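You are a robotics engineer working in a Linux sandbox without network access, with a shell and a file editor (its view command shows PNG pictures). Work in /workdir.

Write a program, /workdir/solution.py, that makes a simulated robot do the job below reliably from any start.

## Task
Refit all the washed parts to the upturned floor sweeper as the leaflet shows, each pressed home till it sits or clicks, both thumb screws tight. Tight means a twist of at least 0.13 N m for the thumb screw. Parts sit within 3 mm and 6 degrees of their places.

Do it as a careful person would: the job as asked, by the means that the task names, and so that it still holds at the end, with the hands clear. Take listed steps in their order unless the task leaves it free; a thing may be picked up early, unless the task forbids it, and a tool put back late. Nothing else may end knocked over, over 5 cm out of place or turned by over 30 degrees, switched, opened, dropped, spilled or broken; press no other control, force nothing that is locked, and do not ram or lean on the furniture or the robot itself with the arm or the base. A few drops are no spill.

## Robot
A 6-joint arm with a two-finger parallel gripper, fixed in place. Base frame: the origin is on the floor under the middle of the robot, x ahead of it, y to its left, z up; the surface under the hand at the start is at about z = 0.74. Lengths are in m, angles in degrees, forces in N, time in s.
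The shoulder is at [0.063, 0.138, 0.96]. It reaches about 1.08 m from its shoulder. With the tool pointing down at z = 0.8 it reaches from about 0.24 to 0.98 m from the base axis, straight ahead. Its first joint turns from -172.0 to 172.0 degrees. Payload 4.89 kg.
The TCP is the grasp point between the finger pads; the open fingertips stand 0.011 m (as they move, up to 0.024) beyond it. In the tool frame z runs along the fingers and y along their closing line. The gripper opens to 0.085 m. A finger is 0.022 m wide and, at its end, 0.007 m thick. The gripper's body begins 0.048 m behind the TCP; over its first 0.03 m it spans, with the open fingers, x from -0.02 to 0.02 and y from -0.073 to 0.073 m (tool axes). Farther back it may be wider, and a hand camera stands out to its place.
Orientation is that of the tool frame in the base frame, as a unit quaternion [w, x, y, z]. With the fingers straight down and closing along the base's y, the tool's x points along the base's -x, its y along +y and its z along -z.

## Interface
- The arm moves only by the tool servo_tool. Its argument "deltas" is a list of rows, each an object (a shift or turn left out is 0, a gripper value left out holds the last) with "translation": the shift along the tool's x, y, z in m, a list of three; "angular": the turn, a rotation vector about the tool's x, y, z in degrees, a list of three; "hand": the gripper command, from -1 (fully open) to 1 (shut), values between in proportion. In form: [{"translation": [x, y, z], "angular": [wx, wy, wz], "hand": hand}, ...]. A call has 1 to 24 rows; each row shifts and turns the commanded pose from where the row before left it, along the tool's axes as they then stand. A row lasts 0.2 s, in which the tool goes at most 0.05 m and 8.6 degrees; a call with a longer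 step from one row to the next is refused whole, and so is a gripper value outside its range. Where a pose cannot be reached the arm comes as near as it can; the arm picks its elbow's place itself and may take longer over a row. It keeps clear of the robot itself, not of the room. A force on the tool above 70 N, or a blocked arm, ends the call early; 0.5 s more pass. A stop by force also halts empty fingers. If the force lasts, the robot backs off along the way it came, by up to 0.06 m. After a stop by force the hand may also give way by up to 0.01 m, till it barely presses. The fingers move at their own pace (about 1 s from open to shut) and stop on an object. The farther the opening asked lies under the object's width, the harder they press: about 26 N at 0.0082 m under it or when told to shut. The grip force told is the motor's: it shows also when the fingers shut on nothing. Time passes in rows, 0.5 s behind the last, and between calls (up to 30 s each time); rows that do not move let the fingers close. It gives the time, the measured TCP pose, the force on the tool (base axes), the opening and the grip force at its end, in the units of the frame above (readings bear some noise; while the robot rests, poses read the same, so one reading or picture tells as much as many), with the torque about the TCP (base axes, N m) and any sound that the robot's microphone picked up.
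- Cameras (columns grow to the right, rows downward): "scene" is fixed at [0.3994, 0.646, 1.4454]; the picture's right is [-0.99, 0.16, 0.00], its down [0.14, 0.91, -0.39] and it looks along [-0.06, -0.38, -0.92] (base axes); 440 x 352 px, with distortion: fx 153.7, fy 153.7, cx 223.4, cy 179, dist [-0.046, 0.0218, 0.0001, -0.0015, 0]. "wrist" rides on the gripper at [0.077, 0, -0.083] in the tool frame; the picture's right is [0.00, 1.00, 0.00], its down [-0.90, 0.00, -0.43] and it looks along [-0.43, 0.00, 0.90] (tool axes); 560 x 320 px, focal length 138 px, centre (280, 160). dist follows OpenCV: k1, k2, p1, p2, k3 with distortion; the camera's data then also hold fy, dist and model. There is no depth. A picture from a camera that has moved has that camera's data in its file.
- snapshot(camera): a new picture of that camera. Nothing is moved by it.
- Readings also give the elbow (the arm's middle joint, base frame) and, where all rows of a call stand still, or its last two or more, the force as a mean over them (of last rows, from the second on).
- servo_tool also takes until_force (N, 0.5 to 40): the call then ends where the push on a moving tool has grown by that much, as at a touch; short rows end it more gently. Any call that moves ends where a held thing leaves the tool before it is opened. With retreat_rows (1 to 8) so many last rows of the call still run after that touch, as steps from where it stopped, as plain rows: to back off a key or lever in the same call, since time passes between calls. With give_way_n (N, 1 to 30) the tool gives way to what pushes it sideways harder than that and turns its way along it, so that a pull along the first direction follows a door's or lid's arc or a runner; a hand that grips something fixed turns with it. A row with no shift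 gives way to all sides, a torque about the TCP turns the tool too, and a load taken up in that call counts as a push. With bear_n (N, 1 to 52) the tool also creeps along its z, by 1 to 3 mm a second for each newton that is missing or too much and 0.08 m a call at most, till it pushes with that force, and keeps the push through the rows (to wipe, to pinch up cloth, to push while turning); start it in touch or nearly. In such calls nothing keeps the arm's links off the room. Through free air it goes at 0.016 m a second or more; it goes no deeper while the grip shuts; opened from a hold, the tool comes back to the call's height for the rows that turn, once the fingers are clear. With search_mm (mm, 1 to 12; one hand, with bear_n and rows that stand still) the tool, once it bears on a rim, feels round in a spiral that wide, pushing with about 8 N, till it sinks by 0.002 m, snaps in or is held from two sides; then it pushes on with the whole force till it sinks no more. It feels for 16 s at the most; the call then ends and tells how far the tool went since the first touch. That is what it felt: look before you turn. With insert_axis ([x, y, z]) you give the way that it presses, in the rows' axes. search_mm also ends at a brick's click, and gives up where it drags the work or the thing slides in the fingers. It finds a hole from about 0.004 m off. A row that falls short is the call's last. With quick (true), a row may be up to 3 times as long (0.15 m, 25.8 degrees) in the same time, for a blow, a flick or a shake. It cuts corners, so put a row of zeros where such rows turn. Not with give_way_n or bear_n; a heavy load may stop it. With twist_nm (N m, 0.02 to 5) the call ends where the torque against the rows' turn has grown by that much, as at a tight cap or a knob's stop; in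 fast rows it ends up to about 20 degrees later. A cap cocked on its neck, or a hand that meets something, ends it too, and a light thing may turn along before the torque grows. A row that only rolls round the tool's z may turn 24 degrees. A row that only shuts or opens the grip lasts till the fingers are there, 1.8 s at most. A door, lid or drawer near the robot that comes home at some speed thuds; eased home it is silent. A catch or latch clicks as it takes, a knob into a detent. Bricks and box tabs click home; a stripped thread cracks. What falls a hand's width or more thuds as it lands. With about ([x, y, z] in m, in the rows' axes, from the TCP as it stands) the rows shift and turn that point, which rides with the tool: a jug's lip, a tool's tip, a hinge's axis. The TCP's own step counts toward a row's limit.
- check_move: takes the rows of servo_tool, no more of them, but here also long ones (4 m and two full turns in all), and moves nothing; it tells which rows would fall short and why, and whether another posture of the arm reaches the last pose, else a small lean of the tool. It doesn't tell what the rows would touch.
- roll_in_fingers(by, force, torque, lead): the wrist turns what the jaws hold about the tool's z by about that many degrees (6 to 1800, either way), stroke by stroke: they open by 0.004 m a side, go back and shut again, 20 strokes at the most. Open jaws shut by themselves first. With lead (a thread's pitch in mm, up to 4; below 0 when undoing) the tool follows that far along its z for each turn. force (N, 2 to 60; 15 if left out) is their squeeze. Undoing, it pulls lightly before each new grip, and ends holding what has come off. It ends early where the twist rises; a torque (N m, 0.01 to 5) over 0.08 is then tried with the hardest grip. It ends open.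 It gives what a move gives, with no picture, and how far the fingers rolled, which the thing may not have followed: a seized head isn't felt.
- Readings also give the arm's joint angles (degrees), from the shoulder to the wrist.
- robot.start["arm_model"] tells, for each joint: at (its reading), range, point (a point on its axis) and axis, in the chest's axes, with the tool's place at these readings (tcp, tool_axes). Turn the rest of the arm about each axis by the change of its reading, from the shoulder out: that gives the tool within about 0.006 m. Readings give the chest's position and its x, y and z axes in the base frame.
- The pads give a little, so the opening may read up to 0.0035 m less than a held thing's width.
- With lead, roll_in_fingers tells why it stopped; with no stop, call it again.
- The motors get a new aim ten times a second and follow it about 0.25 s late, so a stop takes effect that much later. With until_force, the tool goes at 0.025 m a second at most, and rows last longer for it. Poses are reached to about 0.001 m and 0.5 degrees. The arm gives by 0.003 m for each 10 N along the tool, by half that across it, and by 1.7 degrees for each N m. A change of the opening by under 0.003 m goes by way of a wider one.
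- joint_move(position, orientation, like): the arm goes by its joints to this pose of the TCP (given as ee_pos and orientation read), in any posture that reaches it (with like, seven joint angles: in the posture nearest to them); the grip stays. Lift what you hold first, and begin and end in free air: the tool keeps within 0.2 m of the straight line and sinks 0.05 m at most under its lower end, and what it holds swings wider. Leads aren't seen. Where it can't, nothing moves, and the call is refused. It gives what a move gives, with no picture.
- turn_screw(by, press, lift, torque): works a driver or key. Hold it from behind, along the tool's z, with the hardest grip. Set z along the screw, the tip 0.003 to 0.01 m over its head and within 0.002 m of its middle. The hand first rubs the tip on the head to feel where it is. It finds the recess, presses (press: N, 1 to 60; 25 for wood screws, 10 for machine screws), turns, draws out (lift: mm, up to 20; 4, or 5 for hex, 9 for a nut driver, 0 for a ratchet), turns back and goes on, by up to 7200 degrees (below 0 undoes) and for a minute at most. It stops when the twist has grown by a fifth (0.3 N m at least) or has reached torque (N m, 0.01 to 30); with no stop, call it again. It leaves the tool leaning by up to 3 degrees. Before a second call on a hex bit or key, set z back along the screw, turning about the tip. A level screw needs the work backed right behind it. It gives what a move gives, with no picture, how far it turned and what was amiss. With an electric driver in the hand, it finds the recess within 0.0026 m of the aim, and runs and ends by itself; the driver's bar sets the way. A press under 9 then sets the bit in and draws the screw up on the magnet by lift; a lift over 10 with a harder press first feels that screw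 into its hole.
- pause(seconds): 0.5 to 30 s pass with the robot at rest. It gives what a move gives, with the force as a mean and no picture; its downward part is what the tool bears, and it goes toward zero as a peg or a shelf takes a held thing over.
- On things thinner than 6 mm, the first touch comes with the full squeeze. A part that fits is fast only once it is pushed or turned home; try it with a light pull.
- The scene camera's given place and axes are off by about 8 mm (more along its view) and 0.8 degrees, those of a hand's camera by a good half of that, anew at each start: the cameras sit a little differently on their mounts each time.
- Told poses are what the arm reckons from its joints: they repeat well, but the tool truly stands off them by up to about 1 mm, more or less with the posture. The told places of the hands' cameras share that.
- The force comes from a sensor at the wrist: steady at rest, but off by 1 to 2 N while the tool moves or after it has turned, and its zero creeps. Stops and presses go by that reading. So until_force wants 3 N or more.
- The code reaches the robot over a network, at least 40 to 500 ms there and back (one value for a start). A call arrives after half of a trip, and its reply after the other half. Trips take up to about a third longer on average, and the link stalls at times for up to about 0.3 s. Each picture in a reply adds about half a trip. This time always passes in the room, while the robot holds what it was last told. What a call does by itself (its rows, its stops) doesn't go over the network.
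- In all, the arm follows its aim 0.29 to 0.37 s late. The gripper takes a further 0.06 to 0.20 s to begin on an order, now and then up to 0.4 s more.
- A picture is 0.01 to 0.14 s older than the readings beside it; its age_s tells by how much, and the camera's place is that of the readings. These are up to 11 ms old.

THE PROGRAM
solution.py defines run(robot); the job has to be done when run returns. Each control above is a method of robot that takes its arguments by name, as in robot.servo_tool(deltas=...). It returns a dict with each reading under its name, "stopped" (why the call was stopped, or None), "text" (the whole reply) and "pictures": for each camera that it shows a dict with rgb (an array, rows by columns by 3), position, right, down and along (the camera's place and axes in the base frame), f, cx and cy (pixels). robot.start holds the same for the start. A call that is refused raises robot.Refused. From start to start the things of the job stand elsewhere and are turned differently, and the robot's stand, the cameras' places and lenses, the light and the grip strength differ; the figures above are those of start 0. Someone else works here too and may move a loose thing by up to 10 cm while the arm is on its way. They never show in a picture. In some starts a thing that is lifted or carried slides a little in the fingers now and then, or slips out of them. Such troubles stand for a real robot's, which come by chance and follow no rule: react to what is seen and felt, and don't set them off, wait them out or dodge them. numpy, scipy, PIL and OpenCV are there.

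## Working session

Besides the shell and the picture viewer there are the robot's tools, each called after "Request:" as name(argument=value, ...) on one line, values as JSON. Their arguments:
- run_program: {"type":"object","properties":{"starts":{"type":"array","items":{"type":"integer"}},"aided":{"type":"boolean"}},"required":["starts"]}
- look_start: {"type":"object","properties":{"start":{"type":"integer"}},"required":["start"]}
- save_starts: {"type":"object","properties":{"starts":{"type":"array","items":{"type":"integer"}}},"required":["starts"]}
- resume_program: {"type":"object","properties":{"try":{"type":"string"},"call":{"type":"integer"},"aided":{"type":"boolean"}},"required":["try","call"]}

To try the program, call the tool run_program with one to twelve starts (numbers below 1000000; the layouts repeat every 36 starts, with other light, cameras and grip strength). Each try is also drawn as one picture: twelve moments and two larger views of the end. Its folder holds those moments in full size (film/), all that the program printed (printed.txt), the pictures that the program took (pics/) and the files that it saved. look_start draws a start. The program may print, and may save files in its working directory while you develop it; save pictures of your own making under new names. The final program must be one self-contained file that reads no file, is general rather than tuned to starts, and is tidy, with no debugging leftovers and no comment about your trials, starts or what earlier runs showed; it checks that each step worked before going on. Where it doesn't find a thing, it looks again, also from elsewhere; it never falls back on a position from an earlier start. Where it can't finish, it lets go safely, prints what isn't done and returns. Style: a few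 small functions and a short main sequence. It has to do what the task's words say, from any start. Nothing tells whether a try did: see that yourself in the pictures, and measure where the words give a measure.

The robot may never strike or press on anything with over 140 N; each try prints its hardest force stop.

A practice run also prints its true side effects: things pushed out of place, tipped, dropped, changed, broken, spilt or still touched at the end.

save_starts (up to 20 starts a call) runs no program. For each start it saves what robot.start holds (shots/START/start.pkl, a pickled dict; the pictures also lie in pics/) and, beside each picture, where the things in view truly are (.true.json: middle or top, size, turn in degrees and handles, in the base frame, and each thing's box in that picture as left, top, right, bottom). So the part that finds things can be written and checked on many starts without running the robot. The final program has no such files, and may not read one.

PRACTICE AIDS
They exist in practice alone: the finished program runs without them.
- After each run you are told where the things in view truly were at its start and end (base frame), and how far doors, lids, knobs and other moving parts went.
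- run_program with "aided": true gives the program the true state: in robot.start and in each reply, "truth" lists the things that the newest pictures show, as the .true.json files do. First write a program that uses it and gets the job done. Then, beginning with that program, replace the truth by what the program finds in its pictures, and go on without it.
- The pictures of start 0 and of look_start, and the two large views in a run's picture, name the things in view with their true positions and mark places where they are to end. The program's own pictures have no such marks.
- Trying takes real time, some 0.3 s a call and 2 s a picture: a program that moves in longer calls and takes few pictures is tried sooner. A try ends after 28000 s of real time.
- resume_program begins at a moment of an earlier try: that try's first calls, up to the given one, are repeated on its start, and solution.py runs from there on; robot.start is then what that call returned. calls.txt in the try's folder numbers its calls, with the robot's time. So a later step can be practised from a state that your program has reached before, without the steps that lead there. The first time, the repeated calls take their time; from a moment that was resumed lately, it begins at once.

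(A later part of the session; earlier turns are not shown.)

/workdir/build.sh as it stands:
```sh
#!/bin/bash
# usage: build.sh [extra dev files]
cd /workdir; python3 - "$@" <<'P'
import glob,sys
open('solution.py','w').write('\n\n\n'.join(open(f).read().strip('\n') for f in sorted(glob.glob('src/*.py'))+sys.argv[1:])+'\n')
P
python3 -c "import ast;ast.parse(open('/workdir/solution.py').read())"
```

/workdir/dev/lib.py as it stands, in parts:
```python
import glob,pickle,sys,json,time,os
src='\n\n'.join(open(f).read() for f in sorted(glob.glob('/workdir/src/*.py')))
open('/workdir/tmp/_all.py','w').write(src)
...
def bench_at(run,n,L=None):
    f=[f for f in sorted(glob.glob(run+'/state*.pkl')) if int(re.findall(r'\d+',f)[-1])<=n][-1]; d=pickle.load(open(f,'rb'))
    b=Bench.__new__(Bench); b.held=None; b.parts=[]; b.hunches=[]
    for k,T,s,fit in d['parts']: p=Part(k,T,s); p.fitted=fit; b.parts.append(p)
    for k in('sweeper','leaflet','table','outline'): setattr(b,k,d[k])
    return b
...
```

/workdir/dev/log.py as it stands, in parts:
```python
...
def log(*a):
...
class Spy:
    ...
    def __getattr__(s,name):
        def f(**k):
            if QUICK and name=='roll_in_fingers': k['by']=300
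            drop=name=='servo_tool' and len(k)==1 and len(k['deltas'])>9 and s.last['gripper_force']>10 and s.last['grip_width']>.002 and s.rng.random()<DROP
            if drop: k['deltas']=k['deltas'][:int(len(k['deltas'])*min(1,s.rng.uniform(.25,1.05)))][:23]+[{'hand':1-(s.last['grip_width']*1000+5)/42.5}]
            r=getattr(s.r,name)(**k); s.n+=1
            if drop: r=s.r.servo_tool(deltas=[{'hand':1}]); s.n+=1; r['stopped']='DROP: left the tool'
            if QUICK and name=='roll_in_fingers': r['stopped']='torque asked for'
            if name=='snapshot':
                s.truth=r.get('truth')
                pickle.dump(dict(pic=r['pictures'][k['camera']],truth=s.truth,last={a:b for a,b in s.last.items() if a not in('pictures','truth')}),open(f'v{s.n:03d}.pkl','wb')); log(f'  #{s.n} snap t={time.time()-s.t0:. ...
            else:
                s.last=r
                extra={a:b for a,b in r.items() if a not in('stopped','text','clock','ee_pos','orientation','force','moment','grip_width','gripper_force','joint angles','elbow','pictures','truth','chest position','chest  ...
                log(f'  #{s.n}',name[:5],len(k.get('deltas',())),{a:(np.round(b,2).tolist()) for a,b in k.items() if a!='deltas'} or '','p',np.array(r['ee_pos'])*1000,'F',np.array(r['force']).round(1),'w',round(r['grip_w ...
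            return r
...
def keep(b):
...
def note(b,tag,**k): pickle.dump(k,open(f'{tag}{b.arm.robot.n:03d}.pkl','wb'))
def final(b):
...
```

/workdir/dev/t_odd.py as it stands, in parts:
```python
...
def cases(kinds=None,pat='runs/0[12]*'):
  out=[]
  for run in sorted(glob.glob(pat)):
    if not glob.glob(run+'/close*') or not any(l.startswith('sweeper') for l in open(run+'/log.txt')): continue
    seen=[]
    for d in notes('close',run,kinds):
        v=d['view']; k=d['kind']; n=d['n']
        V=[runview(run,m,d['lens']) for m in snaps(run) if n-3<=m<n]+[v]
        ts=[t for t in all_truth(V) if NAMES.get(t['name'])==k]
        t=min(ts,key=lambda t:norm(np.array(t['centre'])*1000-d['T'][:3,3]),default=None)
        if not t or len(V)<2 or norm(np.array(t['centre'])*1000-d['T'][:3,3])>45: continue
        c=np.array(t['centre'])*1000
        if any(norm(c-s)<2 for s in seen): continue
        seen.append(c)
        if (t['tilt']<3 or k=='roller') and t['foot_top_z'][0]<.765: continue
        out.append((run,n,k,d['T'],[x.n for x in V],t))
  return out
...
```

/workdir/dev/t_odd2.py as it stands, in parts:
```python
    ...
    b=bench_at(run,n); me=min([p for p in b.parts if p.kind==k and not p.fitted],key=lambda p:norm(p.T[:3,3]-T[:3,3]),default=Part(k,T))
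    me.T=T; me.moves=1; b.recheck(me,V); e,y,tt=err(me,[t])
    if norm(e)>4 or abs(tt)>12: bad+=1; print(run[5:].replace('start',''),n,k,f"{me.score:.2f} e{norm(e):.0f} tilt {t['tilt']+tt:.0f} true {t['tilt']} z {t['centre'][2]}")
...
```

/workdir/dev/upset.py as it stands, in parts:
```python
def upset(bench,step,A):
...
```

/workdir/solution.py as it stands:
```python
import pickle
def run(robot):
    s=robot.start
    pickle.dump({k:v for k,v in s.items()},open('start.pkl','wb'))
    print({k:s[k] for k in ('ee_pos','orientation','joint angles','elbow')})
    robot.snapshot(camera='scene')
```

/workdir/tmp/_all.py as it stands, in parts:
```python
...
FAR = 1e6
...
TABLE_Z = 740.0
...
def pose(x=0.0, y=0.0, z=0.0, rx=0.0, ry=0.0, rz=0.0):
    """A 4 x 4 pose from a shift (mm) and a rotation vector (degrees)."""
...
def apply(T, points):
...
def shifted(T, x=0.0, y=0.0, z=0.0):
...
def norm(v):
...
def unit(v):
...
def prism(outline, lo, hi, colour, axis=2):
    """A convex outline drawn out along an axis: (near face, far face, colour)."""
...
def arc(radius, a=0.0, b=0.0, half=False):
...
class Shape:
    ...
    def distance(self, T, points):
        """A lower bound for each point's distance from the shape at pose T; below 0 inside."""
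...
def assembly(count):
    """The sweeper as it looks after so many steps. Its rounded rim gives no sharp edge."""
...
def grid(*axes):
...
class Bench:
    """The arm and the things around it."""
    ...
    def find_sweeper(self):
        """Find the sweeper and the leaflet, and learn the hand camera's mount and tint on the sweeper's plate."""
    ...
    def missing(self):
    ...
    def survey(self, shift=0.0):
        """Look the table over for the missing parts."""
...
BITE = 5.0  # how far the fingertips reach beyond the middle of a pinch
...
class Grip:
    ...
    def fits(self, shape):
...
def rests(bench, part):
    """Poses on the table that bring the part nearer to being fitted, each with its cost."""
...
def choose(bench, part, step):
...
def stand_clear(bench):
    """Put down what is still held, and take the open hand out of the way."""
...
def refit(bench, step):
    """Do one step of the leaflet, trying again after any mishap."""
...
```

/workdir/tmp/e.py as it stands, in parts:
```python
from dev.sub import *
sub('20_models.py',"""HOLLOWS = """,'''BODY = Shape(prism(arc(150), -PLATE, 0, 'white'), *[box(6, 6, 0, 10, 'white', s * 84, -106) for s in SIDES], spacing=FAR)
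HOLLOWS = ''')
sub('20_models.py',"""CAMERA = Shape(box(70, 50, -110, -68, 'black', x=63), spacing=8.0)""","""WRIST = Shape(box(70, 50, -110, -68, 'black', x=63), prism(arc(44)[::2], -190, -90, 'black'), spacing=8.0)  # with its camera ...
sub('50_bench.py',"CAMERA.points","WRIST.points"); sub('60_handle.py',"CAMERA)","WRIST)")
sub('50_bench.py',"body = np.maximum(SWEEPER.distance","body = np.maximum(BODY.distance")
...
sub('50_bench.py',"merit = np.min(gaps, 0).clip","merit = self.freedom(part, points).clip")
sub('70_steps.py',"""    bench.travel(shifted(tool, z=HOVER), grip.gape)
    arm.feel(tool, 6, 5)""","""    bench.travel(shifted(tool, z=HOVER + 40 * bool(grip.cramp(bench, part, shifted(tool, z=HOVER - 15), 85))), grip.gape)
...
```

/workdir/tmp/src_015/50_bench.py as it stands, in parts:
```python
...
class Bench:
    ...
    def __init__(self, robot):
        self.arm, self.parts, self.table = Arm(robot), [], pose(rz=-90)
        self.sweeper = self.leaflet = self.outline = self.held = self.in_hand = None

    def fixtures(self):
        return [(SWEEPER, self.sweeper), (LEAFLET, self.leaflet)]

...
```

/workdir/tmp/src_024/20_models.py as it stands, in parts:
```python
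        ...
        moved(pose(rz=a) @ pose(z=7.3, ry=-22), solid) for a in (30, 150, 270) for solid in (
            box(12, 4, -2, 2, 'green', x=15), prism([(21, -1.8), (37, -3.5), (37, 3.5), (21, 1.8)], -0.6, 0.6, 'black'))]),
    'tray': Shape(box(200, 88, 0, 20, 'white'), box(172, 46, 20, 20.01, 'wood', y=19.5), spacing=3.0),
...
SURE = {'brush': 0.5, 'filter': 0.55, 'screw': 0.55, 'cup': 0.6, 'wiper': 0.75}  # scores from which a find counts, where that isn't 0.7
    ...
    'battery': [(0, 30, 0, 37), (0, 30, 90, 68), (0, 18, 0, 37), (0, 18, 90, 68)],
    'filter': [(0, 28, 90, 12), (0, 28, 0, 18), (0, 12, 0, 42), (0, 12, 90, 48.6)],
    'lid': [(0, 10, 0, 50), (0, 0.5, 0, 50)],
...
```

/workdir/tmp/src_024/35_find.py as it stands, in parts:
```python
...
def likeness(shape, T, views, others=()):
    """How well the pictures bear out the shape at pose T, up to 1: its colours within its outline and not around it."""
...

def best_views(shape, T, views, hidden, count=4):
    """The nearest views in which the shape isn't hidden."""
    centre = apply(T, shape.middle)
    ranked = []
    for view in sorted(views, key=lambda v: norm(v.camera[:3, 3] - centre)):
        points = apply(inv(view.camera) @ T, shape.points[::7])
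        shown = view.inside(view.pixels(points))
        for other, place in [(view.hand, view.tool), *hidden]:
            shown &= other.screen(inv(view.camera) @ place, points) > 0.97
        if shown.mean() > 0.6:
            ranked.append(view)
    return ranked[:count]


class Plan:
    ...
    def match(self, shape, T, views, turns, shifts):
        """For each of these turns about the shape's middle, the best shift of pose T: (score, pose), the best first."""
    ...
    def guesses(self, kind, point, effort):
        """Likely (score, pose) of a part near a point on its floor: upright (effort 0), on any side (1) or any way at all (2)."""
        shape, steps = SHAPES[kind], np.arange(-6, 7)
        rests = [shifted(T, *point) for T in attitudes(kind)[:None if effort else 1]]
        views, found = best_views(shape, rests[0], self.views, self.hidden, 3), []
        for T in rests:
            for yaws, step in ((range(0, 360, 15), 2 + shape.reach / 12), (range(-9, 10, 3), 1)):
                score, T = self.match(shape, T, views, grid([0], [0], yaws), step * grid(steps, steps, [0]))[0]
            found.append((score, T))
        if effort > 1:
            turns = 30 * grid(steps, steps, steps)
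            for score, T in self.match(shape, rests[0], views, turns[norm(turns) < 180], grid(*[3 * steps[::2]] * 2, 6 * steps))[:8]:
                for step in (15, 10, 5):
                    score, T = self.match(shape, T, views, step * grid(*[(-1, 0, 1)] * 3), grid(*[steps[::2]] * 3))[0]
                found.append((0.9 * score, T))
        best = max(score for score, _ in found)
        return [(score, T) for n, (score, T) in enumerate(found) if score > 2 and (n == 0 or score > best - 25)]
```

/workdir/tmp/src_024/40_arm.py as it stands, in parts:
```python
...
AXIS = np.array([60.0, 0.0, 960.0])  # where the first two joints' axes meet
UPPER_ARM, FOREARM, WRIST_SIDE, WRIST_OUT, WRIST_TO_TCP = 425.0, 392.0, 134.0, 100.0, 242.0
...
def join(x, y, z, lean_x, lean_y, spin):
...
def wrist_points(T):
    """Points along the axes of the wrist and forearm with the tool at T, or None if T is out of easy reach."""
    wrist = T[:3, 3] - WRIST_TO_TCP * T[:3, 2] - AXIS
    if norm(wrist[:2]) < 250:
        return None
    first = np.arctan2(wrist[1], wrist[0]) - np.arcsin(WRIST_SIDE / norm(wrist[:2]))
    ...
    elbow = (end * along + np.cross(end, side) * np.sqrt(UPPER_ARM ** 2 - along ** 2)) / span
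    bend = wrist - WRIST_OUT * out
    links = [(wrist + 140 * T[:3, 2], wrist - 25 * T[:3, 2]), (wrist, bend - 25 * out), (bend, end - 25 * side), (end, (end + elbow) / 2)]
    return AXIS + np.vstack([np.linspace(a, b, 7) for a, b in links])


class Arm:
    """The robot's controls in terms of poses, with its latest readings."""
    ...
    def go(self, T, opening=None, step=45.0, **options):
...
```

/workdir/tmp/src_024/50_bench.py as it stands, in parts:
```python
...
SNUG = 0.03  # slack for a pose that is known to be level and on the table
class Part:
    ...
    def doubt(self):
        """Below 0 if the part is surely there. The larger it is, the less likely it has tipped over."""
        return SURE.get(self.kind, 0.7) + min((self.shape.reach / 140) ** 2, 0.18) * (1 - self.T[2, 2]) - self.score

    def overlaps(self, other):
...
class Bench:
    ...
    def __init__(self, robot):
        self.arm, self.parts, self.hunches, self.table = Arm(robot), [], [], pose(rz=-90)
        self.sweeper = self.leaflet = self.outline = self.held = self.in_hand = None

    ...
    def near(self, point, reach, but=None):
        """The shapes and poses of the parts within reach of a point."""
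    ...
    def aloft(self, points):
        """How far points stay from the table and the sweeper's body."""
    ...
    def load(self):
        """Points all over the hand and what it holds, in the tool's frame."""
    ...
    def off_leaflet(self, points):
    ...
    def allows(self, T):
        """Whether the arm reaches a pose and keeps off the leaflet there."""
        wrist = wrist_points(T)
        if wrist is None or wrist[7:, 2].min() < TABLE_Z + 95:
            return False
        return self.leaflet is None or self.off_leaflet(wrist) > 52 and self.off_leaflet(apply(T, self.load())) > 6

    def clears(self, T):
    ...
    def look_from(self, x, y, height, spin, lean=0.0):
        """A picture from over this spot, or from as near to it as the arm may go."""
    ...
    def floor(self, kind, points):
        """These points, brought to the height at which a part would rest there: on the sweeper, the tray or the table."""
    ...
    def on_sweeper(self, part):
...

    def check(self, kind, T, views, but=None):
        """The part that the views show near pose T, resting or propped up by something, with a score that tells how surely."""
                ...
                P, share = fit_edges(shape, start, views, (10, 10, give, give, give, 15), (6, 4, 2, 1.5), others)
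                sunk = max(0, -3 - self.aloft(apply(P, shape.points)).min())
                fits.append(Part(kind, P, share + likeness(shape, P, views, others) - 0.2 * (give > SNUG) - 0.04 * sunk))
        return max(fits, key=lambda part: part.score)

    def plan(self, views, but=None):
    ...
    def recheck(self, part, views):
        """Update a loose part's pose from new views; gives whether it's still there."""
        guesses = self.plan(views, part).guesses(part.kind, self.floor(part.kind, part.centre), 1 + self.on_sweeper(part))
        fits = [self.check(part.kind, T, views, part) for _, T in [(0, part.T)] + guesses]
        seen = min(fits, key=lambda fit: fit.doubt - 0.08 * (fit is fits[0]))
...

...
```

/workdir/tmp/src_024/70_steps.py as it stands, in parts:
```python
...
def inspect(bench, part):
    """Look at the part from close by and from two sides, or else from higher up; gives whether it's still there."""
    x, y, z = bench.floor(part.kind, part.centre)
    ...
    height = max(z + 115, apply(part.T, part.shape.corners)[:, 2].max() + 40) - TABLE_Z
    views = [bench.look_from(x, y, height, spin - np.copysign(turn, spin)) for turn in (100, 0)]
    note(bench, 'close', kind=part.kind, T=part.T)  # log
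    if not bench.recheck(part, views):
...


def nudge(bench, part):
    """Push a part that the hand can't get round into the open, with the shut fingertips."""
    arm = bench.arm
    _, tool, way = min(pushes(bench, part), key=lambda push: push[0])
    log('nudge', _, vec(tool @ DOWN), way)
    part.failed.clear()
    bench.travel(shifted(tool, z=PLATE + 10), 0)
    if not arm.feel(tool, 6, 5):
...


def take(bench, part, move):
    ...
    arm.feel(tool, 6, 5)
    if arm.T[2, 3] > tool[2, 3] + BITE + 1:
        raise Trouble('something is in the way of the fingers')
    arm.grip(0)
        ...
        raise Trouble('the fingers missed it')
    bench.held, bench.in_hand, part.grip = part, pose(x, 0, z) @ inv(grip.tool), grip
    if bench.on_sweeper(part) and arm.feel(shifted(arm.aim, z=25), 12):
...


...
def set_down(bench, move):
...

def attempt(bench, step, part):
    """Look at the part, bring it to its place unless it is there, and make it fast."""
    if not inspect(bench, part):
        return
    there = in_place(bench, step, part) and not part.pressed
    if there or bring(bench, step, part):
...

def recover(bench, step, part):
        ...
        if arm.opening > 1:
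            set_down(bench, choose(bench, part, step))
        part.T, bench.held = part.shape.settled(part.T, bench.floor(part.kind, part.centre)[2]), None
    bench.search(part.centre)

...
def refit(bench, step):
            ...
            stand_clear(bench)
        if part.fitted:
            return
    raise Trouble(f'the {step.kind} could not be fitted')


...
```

View /workdir/runs/025_start73/film/11_1117s.png

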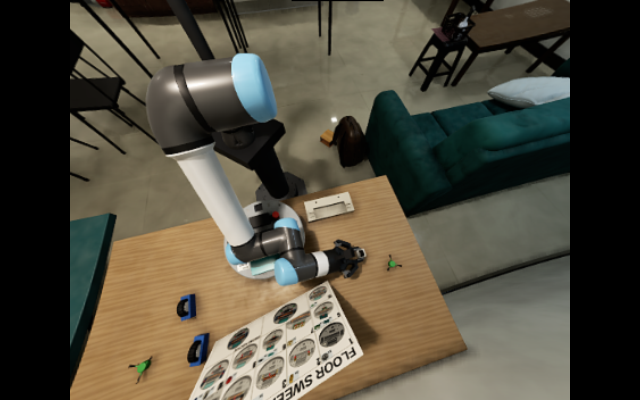

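```bash
cd /workdir && ./py - <<'E'
from dev.sub import *
sub('40_arm.py','''    bend = wrist - WRIST_OUT * out
    links = [(wrist + 140 * T[:3, 2], wrist - 25 * T[:3, 2]), (wrist, bend - 25 * out), (bend, end - 25 * side), (end, (end + elbow) / 2)]
''','''    bend = wrist - WRIST_OUT * out
    links = [(wrist + 140 * T[:3, 2], wrist - 25 * T[:3, 2]), (wrist, bend - 25 * out), (bend, end - 25 * side),
             (end + 50 * unit(end - elbow), (end + elbow) / 2)]
''')
sub('50_bench.py','''        """Whether the arm reaches a pose and keeps off the leaflet there."""
        wrist = wrist_points(T)
        if wrist is None or wrist[7:, 2].min() < TABLE_Z + 95:
            return False
        return self.leaflet is None or self.off_leaflet(wrist) > 52 and self.off_leaflet(apply(T, self.load())) > 6
''','''        """Whether the arm reaches a pose with its links clear of everything and the hand clear of the leaflet."""
        wrist = wrist_points(T)
        if wrist is None or self.leaflet is None:
            return wrist is not None
        low = wrist[3:][wrist[3:, 2] < TABLE_Z + 150]
        if len(low) and np.min([self.aloft(low)] + [shape.distance(P, low) for shape, P in self.near(AXIS, FAR, self.held)]) < 52:
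            return False
        return self.off_leaflet(wrist) > 52 and self.off_leaflet(apply(T, self.load())) > 6
''')
sub('20_models.py','''-0.6, 0.6, 'black'))]),''','''-0.6, 0.6, 'black'))],
        prism(arc(3.6)[::2], -0.01, 0, 'black')),''')
sub('20_models.py','''    'filter': [(0, 28, 90, 12), (0, 28, 0, 18), (0, 12, 0, 42), (0, 12, 90, 48.6)],''',
'''    'filter': [(0, 28, 90, 12), (0, 28, 0, 18)] + [(by, 12, *across) for by in (0, -17, 17) for across in ((0, 42), (90, 48.6))],''')
sub('50_bench.py','''        """Below 0 if the part is surely there. The larger it is, the less likely it has tipped over."""
        return SURE.get(self.kind, 0.7) + min((self.shape.reach / 140) ** 2, 0.18) * (1 - self.T[2, 2]) - self.score
''','''        """Below 0 if the part is surely there."""
        return SURE.get(self.kind, 0.7) - self.score

    def resembles(self, other):
        return self.kind == other.kind and norm(self.centre - other.centre) < 20 and self.T[:3, 2] @ other.T[:3, 2] > 0.85
''')
sub('50_bench.py','''        self.arm, self.parts, self.hunches, self.table = Arm(robot), [], [], pose(rz=-90)
''','''        self.arm, self.parts, self.table = Arm(robot), [], pose(rz=-90)
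        self.hunches = []  # what looked somewhat like a part
        self.ghosts = []  # parts that proved not to lie as they seemed to
        self.upset = set()  # the kinds of which one has been dropped, pushed or turned
''')
sub('50_bench.py','''                fits.append(Part(kind, P, share + likeness(shape, P, views, others) - 0.2 * (give > SNUG) - 0.04 * sunk))
        return max(fits, key=lambda part: part.score)
''','''                fits.append(Part(kind, P, share + likeness(shape, P, views, others) - 0.2 * (give > SNUG) - self.oddness(Part(kind, P))))
        return max(fits, key=lambda part: part.score)
''')
sub('50_bench.py','''                sunk = max(0, -3 - self.aloft(apply(P, shape.points)).min())
''','')
sub('50_bench.py','''    def check(self, kind,''','''    def oddness(self, part):
        """What speaks against a pose: that it is sunk into something, has been refuted, or has a large part tipped over."""
        sunk = max(0, -3 - self.aloft(apply(part.T, part.shape.points)).min())
        steadiness = min((part.shape.reach / 140) ** 2, 0.04 if part.kind in self.upset else 0.18)
        return 0.04 * sunk + 0.15 * sum(map(part.resembles, self.ghosts)) + steadiness * (1 - part.T[2, 2])

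    def check(self, kind,''')
sub('50_bench.py','''        guesses = self.plan(views, part).guesses(part.kind, self.floor(part.kind, part.centre), 1 + self.on_sweeper(part))
''','''        guesses = self.plan(views, part).guesses(part.kind, self.floor(part.kind, part.centre), 1 + (part.kind in self.upset))
''')
sub('35_find.py','''(n == 0 or score > best - 25)]''','''(n == 0 or effort > 1 or score > best - 25)]''')
sub('35_find.py','''            turns = 30 * grid(steps, steps, steps)
            for score, T in self.match(shape, rests[0], views, turns[norm(turns) < 180], grid(*[3 * steps[::2]] * 2, 6 * steps))[:8]:
''','''            turns, shifts = 30 * grid(steps, steps, steps), grid(*[3 * steps[::2]] * 2, np.arange(-36, 30 + shape.reach / 3, 6))
            for score, T in self.match(shape, rests[0], views, turns[norm(turns) < 180], shifts)[:8]:
''')
sub('35_find.py','''def best_views(shape, T, views, hidden, count=4):
    """The nearest views in which the shape isn't hidden."""''','''def best_views(shape, T, views, hidden, count=4):
    """The views in which the shape isn't hidden; of a long series, only the nearest."""''')
sub('35_find.py','''    return ranked[:count]''','''    return ranked[:count] if len(views) > 6 else ranked''')
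sub('70_steps.py','''    """Look at the part from close by and from two sides, or else from higher up; gives whether it's still there."""''',
'''    """Look at the part from close by, aslant too if it may have tumbled, or else from higher up; gives whether it's still there."""''')
sub('70_steps.py','''    views = [bench.look_from(x, y, height, spin - np.copysign(turn, spin)) for turn in (100, 0)]
''','''    stances = [(-45, -150, 0), (-45, 150, 0)] * (part.kind in bench.upset) + [(0, 0, 0)]
    views = [bench.look_from(*apply(join(x, y, 0, 0, 0, turn), stance)[:2], height, turn)
             for turn in (spin - np.copysign(100, spin), spin) for stance in stances]
''')
sub('70_steps.py','''def attempt(bench, step, part):
    """Look at the part, bring it to its place unless it is there, and make it fast."""
    if not inspect(bench, part):
        return
''','''def attempt(bench, step, part):
    """Look at the part, bring it to its place unless it is there, and make it fast."""
    if not inspect(bench, part):
        return
''')
sub('70_steps.py','''    if arm.T[2, 3] > tool[2, 3] + BITE + 1:
        raise''','''    bench.ghosts.append(Part(part.kind, part.T))
    if arm.T[2, 3] > tool[2, 3] + BITE + 1:
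        raise''')
sub('70_steps.py','''    bench.held, bench.in_hand, part.grip = part,''','''    bench.ghosts.pop()
    bench.held, bench.in_hand, part.grip = part,''')
sub('70_steps.py','''    arm = bench.arm
    with suppress(Trouble):
        arm.go(shifted(arm.aim, z=25), step=6)
''','''    arm = bench.arm
    bench.upset.add(part.kind)
    with suppress(Trouble):
        arm.go(shifted(arm.aim, z=25), step=6)
''')
sub('70_steps.py','''            set_down(bench, choose(bench, part, step))
''','''            set_down(bench, choose(bench, part, step))
            bench.ghosts.append(Part(part.kind, part.T))
''')
sub('70_steps.py','''        if part.fitted:
            return
''','''        if part.fitted:
            return
        bench.upset.add(step.kind)
''')
sub('/workdir/dev/lib.py','b.hunches=[]','b.hunches=[]; b.ghosts=[]; b.upset=set()')
sub('/workdir/dev/t_odd2.py','me.moves=1','b.upset={k}')
sub('/workdir/dev/t_odd.py',"if n-3<=m<n]+[v]","if d.get('first',n-3)<=m<n]+[v]")
sub('70_steps.py',"note(bench, 'close', kind=part.kind, T=part.T)  # log","note(bench, 'close', kind=part.kind, T=part.T, first=first)  # log")
sub('70_steps.py',"    stances = [","    first = bench.arm.robot.n  # log\n    stances = [")
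E
./two dev/t_odd2.py; cat dev/t_plan.py
```

```text
015_11 386 screw 0.99 e8 tilt 65 true 62 z 0.749
016_31 152 wiper 0.63 e8 tilt 0 true 0 z 0.808
018_6 236 wiper 1.09 e1 tilt 103 true 90 z 0.746
018_6 527 lid 1.19 e14 tilt 0 true 167 z 0.76
018_6 583 lid 1.26 e14 tilt 0 true 167 z 0.76
024_66 584 brush 1.10 e1 tilt 66 true 173 z 0.814
024_72 357 filter 0.11 e29 tilt 0 true 5 z 0.76
024_76 258 filter 0.40 e39 tilt 0 true 0 z 0.792
024_76 304 filter 0.35 e38 tilt 0 true 0 z 0.792
024_76 397 filter 0.35 e37 tilt 0 true 0 z 0.792
024_76 429 filter 0.35 e38 tilt 0 true 0 z 0.792
024_78 519 cover 1.13 e2 tilt 0 true 180 z 0.747
024_78 577 cover 1.22 e6 tilt 0 true 171 z 0.815
024_79 66 bearing 1.32 e1 tilt 180 true 90 z 0.754
14 of 50 5.0 s
015_11 328 screw 1.51 e12 tilt 0 true 62 z 0.749
017_24 329 screw 1.04 e14 tilt 65 true 164 z 0.82
018_6 262 wiper 1.04 e1 tilt 103 true 90 z 0.746
018_6 487 lid 1.15 e14 tilt 0 true 166 z 0.76
018_6 542 lid 1.06 e14 tilt 0 true 167 z 0.76
018_6 598 lid 1.27 e14 tilt 0 true 167 z 0.76
024_66 419 brush 0.89 e2 tilt 66 true 180 z 0.751
024_72 276 filter 0.12 e16 tilt 0 true 6 z 0.76
024_76 288 filter 0.38 e34 tilt 0 true 0 z 0.792
024_76 367 filter 0.37 e37 tilt 0 true 0 z 0.792
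024_76 413 filter 0.37 e37 tilt 0 true 0 z 0.792
024_76 445 filter 0.36 e37 tilt 0 true 0 z 0.792
024_78 360 cover 1.12 e2 tilt 0 true 180 z 0.747
024_78 480 cover 1.10 e2 tilt 0 true 180 z 0.747
024_78 559 cover 1.02 e2 tilt 0 true 180 z 0.747
15 of 50 4.7 s
from dev.lib import *
def layout(s):
    ts={}
    for f in glob.glob(f'/workdir/shots/{s}/pics/*.true.json'):
        d=json.load(open(f)); d=d if isinstance(d,list) else d.get('things',d)
        for t in d: ts[(t['name'],tuple(t['centre']))]=t
    return list(ts.values())
def fake(s):
    ts=layout(s); b=Bench.__new__(Bench); b.parts=[]; b.held=None
    st=pickle.load(open(f'/workdir/shots/{s}/start.pkl','rb'))
    for t in ts:
        c=np.array(t['centre'])*1000
        if 'body' in t['name']: b.sweeper=pose(c[0],c[1],802,rz=t['yaw'])
        k,T=true_pose(t)
        if k and T is None:
            if k=='roller': T=pose(*c,rz=t['yaw'])
            else: T=SHAPES[k].settled(pose(*c,rz=t['yaw'])@pose(rx=t['tilt'])@pose(z=-16),740)
        if k: b.parts.append(Part(k,T))
    out=pose(*b.sweeper[:2,3],740,rz=bearing_of(b.sweeper[:3,3])-90)
    v=View(st['pictures']['scene'],Lens())
    sc,b.leaflet=match_pattern(leaflet_pattern(),[v],apply(out,(0,250,0)),220,yaw_of(out)+np.arange(-45,46,9),14)
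    b.table=out; b.outline=apply(out,[(-560,-220,0),(560,-220,0),(560,450,0),(-560,450,0)])[:,:2].astype('f4'); b.sc=sc
    return b
def rt(b,p,m):
    try: b.route(shifted(p.T@m.grip.approach,z=HOVER),join(*b.sweeper[:2,3],900,0,0,0)); return ''
    except Trouble: return ' NOROUTE'
if __name__=='__main__':
  for s in map(int,sys.argv[1:]):
    b=fake(s); out=[]; t0=time.time()
    for step in STEPS:
        ps=[p for p in b.parts if p.kind==step.kind and not p.fitted]
        if not ps: p=Part(step.kind,pose()); b.parts.append(p)
        else:
            p=min(ps,key=lambda p:norm(p.centre-AXIS))
            for _ in range(4):
                try: m=choose(b,p,step)
                except Trouble: out.append(f'{p.kind}:NONE r{norm((p.centre-AXIS)[:2]):.0f} L{LEAFLET.distance(b.leaflet,[p.centre])[0]:.0f}'); break
                if m.cost>35: out.append(f'{p.kind}:{m.cost:.0f}{"" if m.final else "R"} l{lean_of(p.T@m.grip.tool):.0f} g{m.grip.cost} cr{m.grip.cramp(b,p,p.T@m.grip.approach,m.grip.gape):.0f}{rt(b,p,m)}')
                if m.final: break
                p.T=m.goal
        p.T=b.sweeper@pose(*step.place); p.fitted=True
    print(s,f'{time.time()-t0:.0f}s {b.sc:.2f}',vec(inv(b.table)@b.leaflet)[[0,1,5]].round(),', '.join(out),flush=True)
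```

```bash
cd /workdir && cat > dev/heavy.py <<'E'
NEEDS={'bearing':('roller','guard'),'roller':('guard',),'cup':('filter','lid'),'filter':('lid',),'battery':('cover','screw'),'cover':('screw',)}
def run(robot):
    robot=Spy(robot); bench=Bench(robot)
    bench.find_sweeper(); bench.survey(); log('missing',bench.missing())
    for step in list(STEPS):
        if step not in STEPS: continue
        keep(bench)
        try: refit(bench,step)
        except Trouble as t:
            _print('FAILED',t); log('FAILED',t); stand_clear(bench)
            i=STEPS.index(step); STEPS[i:]=[s for s in STEPS[i:] if s.kind not in (step.kind,*NEEDS.get(step.kind,()))]; assembly.cache_clear()
    stand_clear(bench); final(bench)
_print=print
def print(*a,**k):
    if 'file' in k: _print(*a,**k)
QUICK=True; DROP=0.25
E
sed -i 's/s.rng.uniform(.25,1.05)/s.rng.uniform(.15,1.02)/' dev/log.py
(./py dev/t_plan.py 0 1 2 3 4 5 6 7 8 9 10 11 12 13 14 15 16 17 > tmp/p0.txt 2>&1 & ./py dev/t_plan.py 18 19 20 21 22 23 24 25 26 27 28 29 30 31 32 33 34 35 > tmp/p1.txt 2>&1; wait); cat tmp/p0.txt tmp/p1.txt | grep : | cut -c1-200; bash build.sh dev/log.py dev/heavy.py; cp -r src tmp/src_026
```

```text
1 7s 0.67 [ 27. 251.   6.] bearing:201R l40 g6 cr0
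3 9s 0.66 [  7. 207.  -9.] battery:248R l30 g78 cr0
5 6s 0.66 [ -5. 246.  -6.] battery:40 l10 g0 cr0
7 9s 0.66 [-11. 221. -12.] screw:90 l30 g0 cr0
8 17s 0.59 [ 33. 205.  -6.] bearing:56 l10 g6 cr0, screw:196R l40 g0 cr0
10 6s 0.66 [-76. 235.   2.] brush:219R l30 g0 cr39
11 248s 0.70 [-88. 223. -12.] screw:428R l60 g6 cr55, screw:136 l60 g6 cr0
12 8s 0.52 [-61. 224.  -3.] battery:242R l30 g72 cr0, wheel:145R l20 g0 cr0
14 7s 0.62 [-18. 191.  -3.] bearing:129R l10 g0 cr0
18 248s 0.63 [ 37. 222.   0.] bearing:128R l10 g0 cr0, screw:427R l60 g6 cr55, screw:136 l60 g6 cr0, brush:190R l20 g30 cr0
19 7s 0.68 [-29. 212. -12.] bearing:156R l10 g24 cr0
20 10s 0.68 [-22. 228. -18.] bearing:220R l30 g48 cr0, roller:217R l20 g0 cr0, roller:47 l8 g0 cr0
21 9s 0.65 [-74. 221.   9.] battery:152R l10 g24 cr0, wheel:146R l20 g0 cr0
22 8s 0.63 [  0. 186.  -9.] cover:178R l30 g0 cr0
23 10s 0.55 [-59. 173.  -9.] bearing:128R l10 g0 cr0, brush:219R l30 g0 cr39
24 9s 0.57 [-32. 169.  -2.] bearing:187R l40 g0 cr0, brush:159R l20 g0 cr0
25 8s 0.46 [-69. 226.   8.] brush:189R l20 g30 cr0
28 9s 0.67 [ 17. 250.   6.] bearing:211R l40 g0 cr0, wheel:144R l20 g0 cr0, brush:159R l20 g0 cr0
29 6s 0.69 [-20. 237. -18.] brush:219R l30 g0 cr39
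30 8s 0.63 [ 11. 221.   5.] screw:137 l60 g6 cr0, brush:166R l20 g6 cr0
31 7s 0.39 [ 51. 186. -19.] bearing:112R l0 g0 cr0
32 6s 0.67 [ 62. 253. -11.] bearing:140R l10 g6 cr0
33 7s 0.66 [ 58. 254. -10.] filter:150R l20 g0 cr0
35 8s 0.69 [-18. 194.   1.] brush:292R l60 g30 cr0
```

```bash
cd /workdir && sed -i "s#glob.glob('/workdir/src/\*.py')#glob.glob(os.environ.get('SRC','/workdir/src')+'/*.py')#" dev/lib.py && SRC=/workdir/tmp/src_021 ./py dev/t_plan.py 11 30 35 | cut -c1-200; ./ev 019_start11 screw | grep -E "^grip|recheck"
```

```text
11 209s 0.70 [-88. 223. -12.] screw:428R l60 g6 cr55, screw:136 l60 g6 cr0
30 7s 0.63 [ 11. 221.   5.] screw:137 l60 g6 cr0, brush:166R l20 g6 cr0
35 7s 0.69 [-18. 194.   1.] brush:296R l40 g24 cr71
recheck screw 0.86 [0.38 -0.14 0. -0. 0. 2.02] TRUE [0.9 0. 16] yaw 72 tilt 180 foot -62
grip screw 443 False [4.08 -9.86 9.71 118 -79 55] [29 639 751 -92 18 -52]
recheck screw 1.32 [-2.95 9.12 -6.55 -4.04 33 -146] TRUE [0.6 -0.6 17] yaw 67 tilt 62 foot -72
grip screw 80 True [0.43 3.27 45 -8.51 -7.46 -97] [-64 -62 -9. 0. 0. -150]
recheck screw 1.26 [0.28 -0.1 0.14 -0.15 -1.13 -0.53] TRUE [0.6 -0.5 17] yaw 68 tilt 62 foot -72
recheck screw 1.4 [-0.08 0.18 -0.37 0.16 1.18 0.55] TRUE [0.3 -0.7 17] yaw 67 tilt 62 foot -72
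grip screw 104 True [0.85 6.43 44 -17 -14 -96] [-64 -62 -9. 0. 0. -150]
recheck screw 1.25 [-1.11 -0.89 0. -0. 0. -1.47] TRUE [0.7 0.6 16] yaw -87 tilt 0 foot -62
grip screw 0.01 True [0. -0. 45 0. -0. 112] [64 -62 -9. 0. -0. -15]
```

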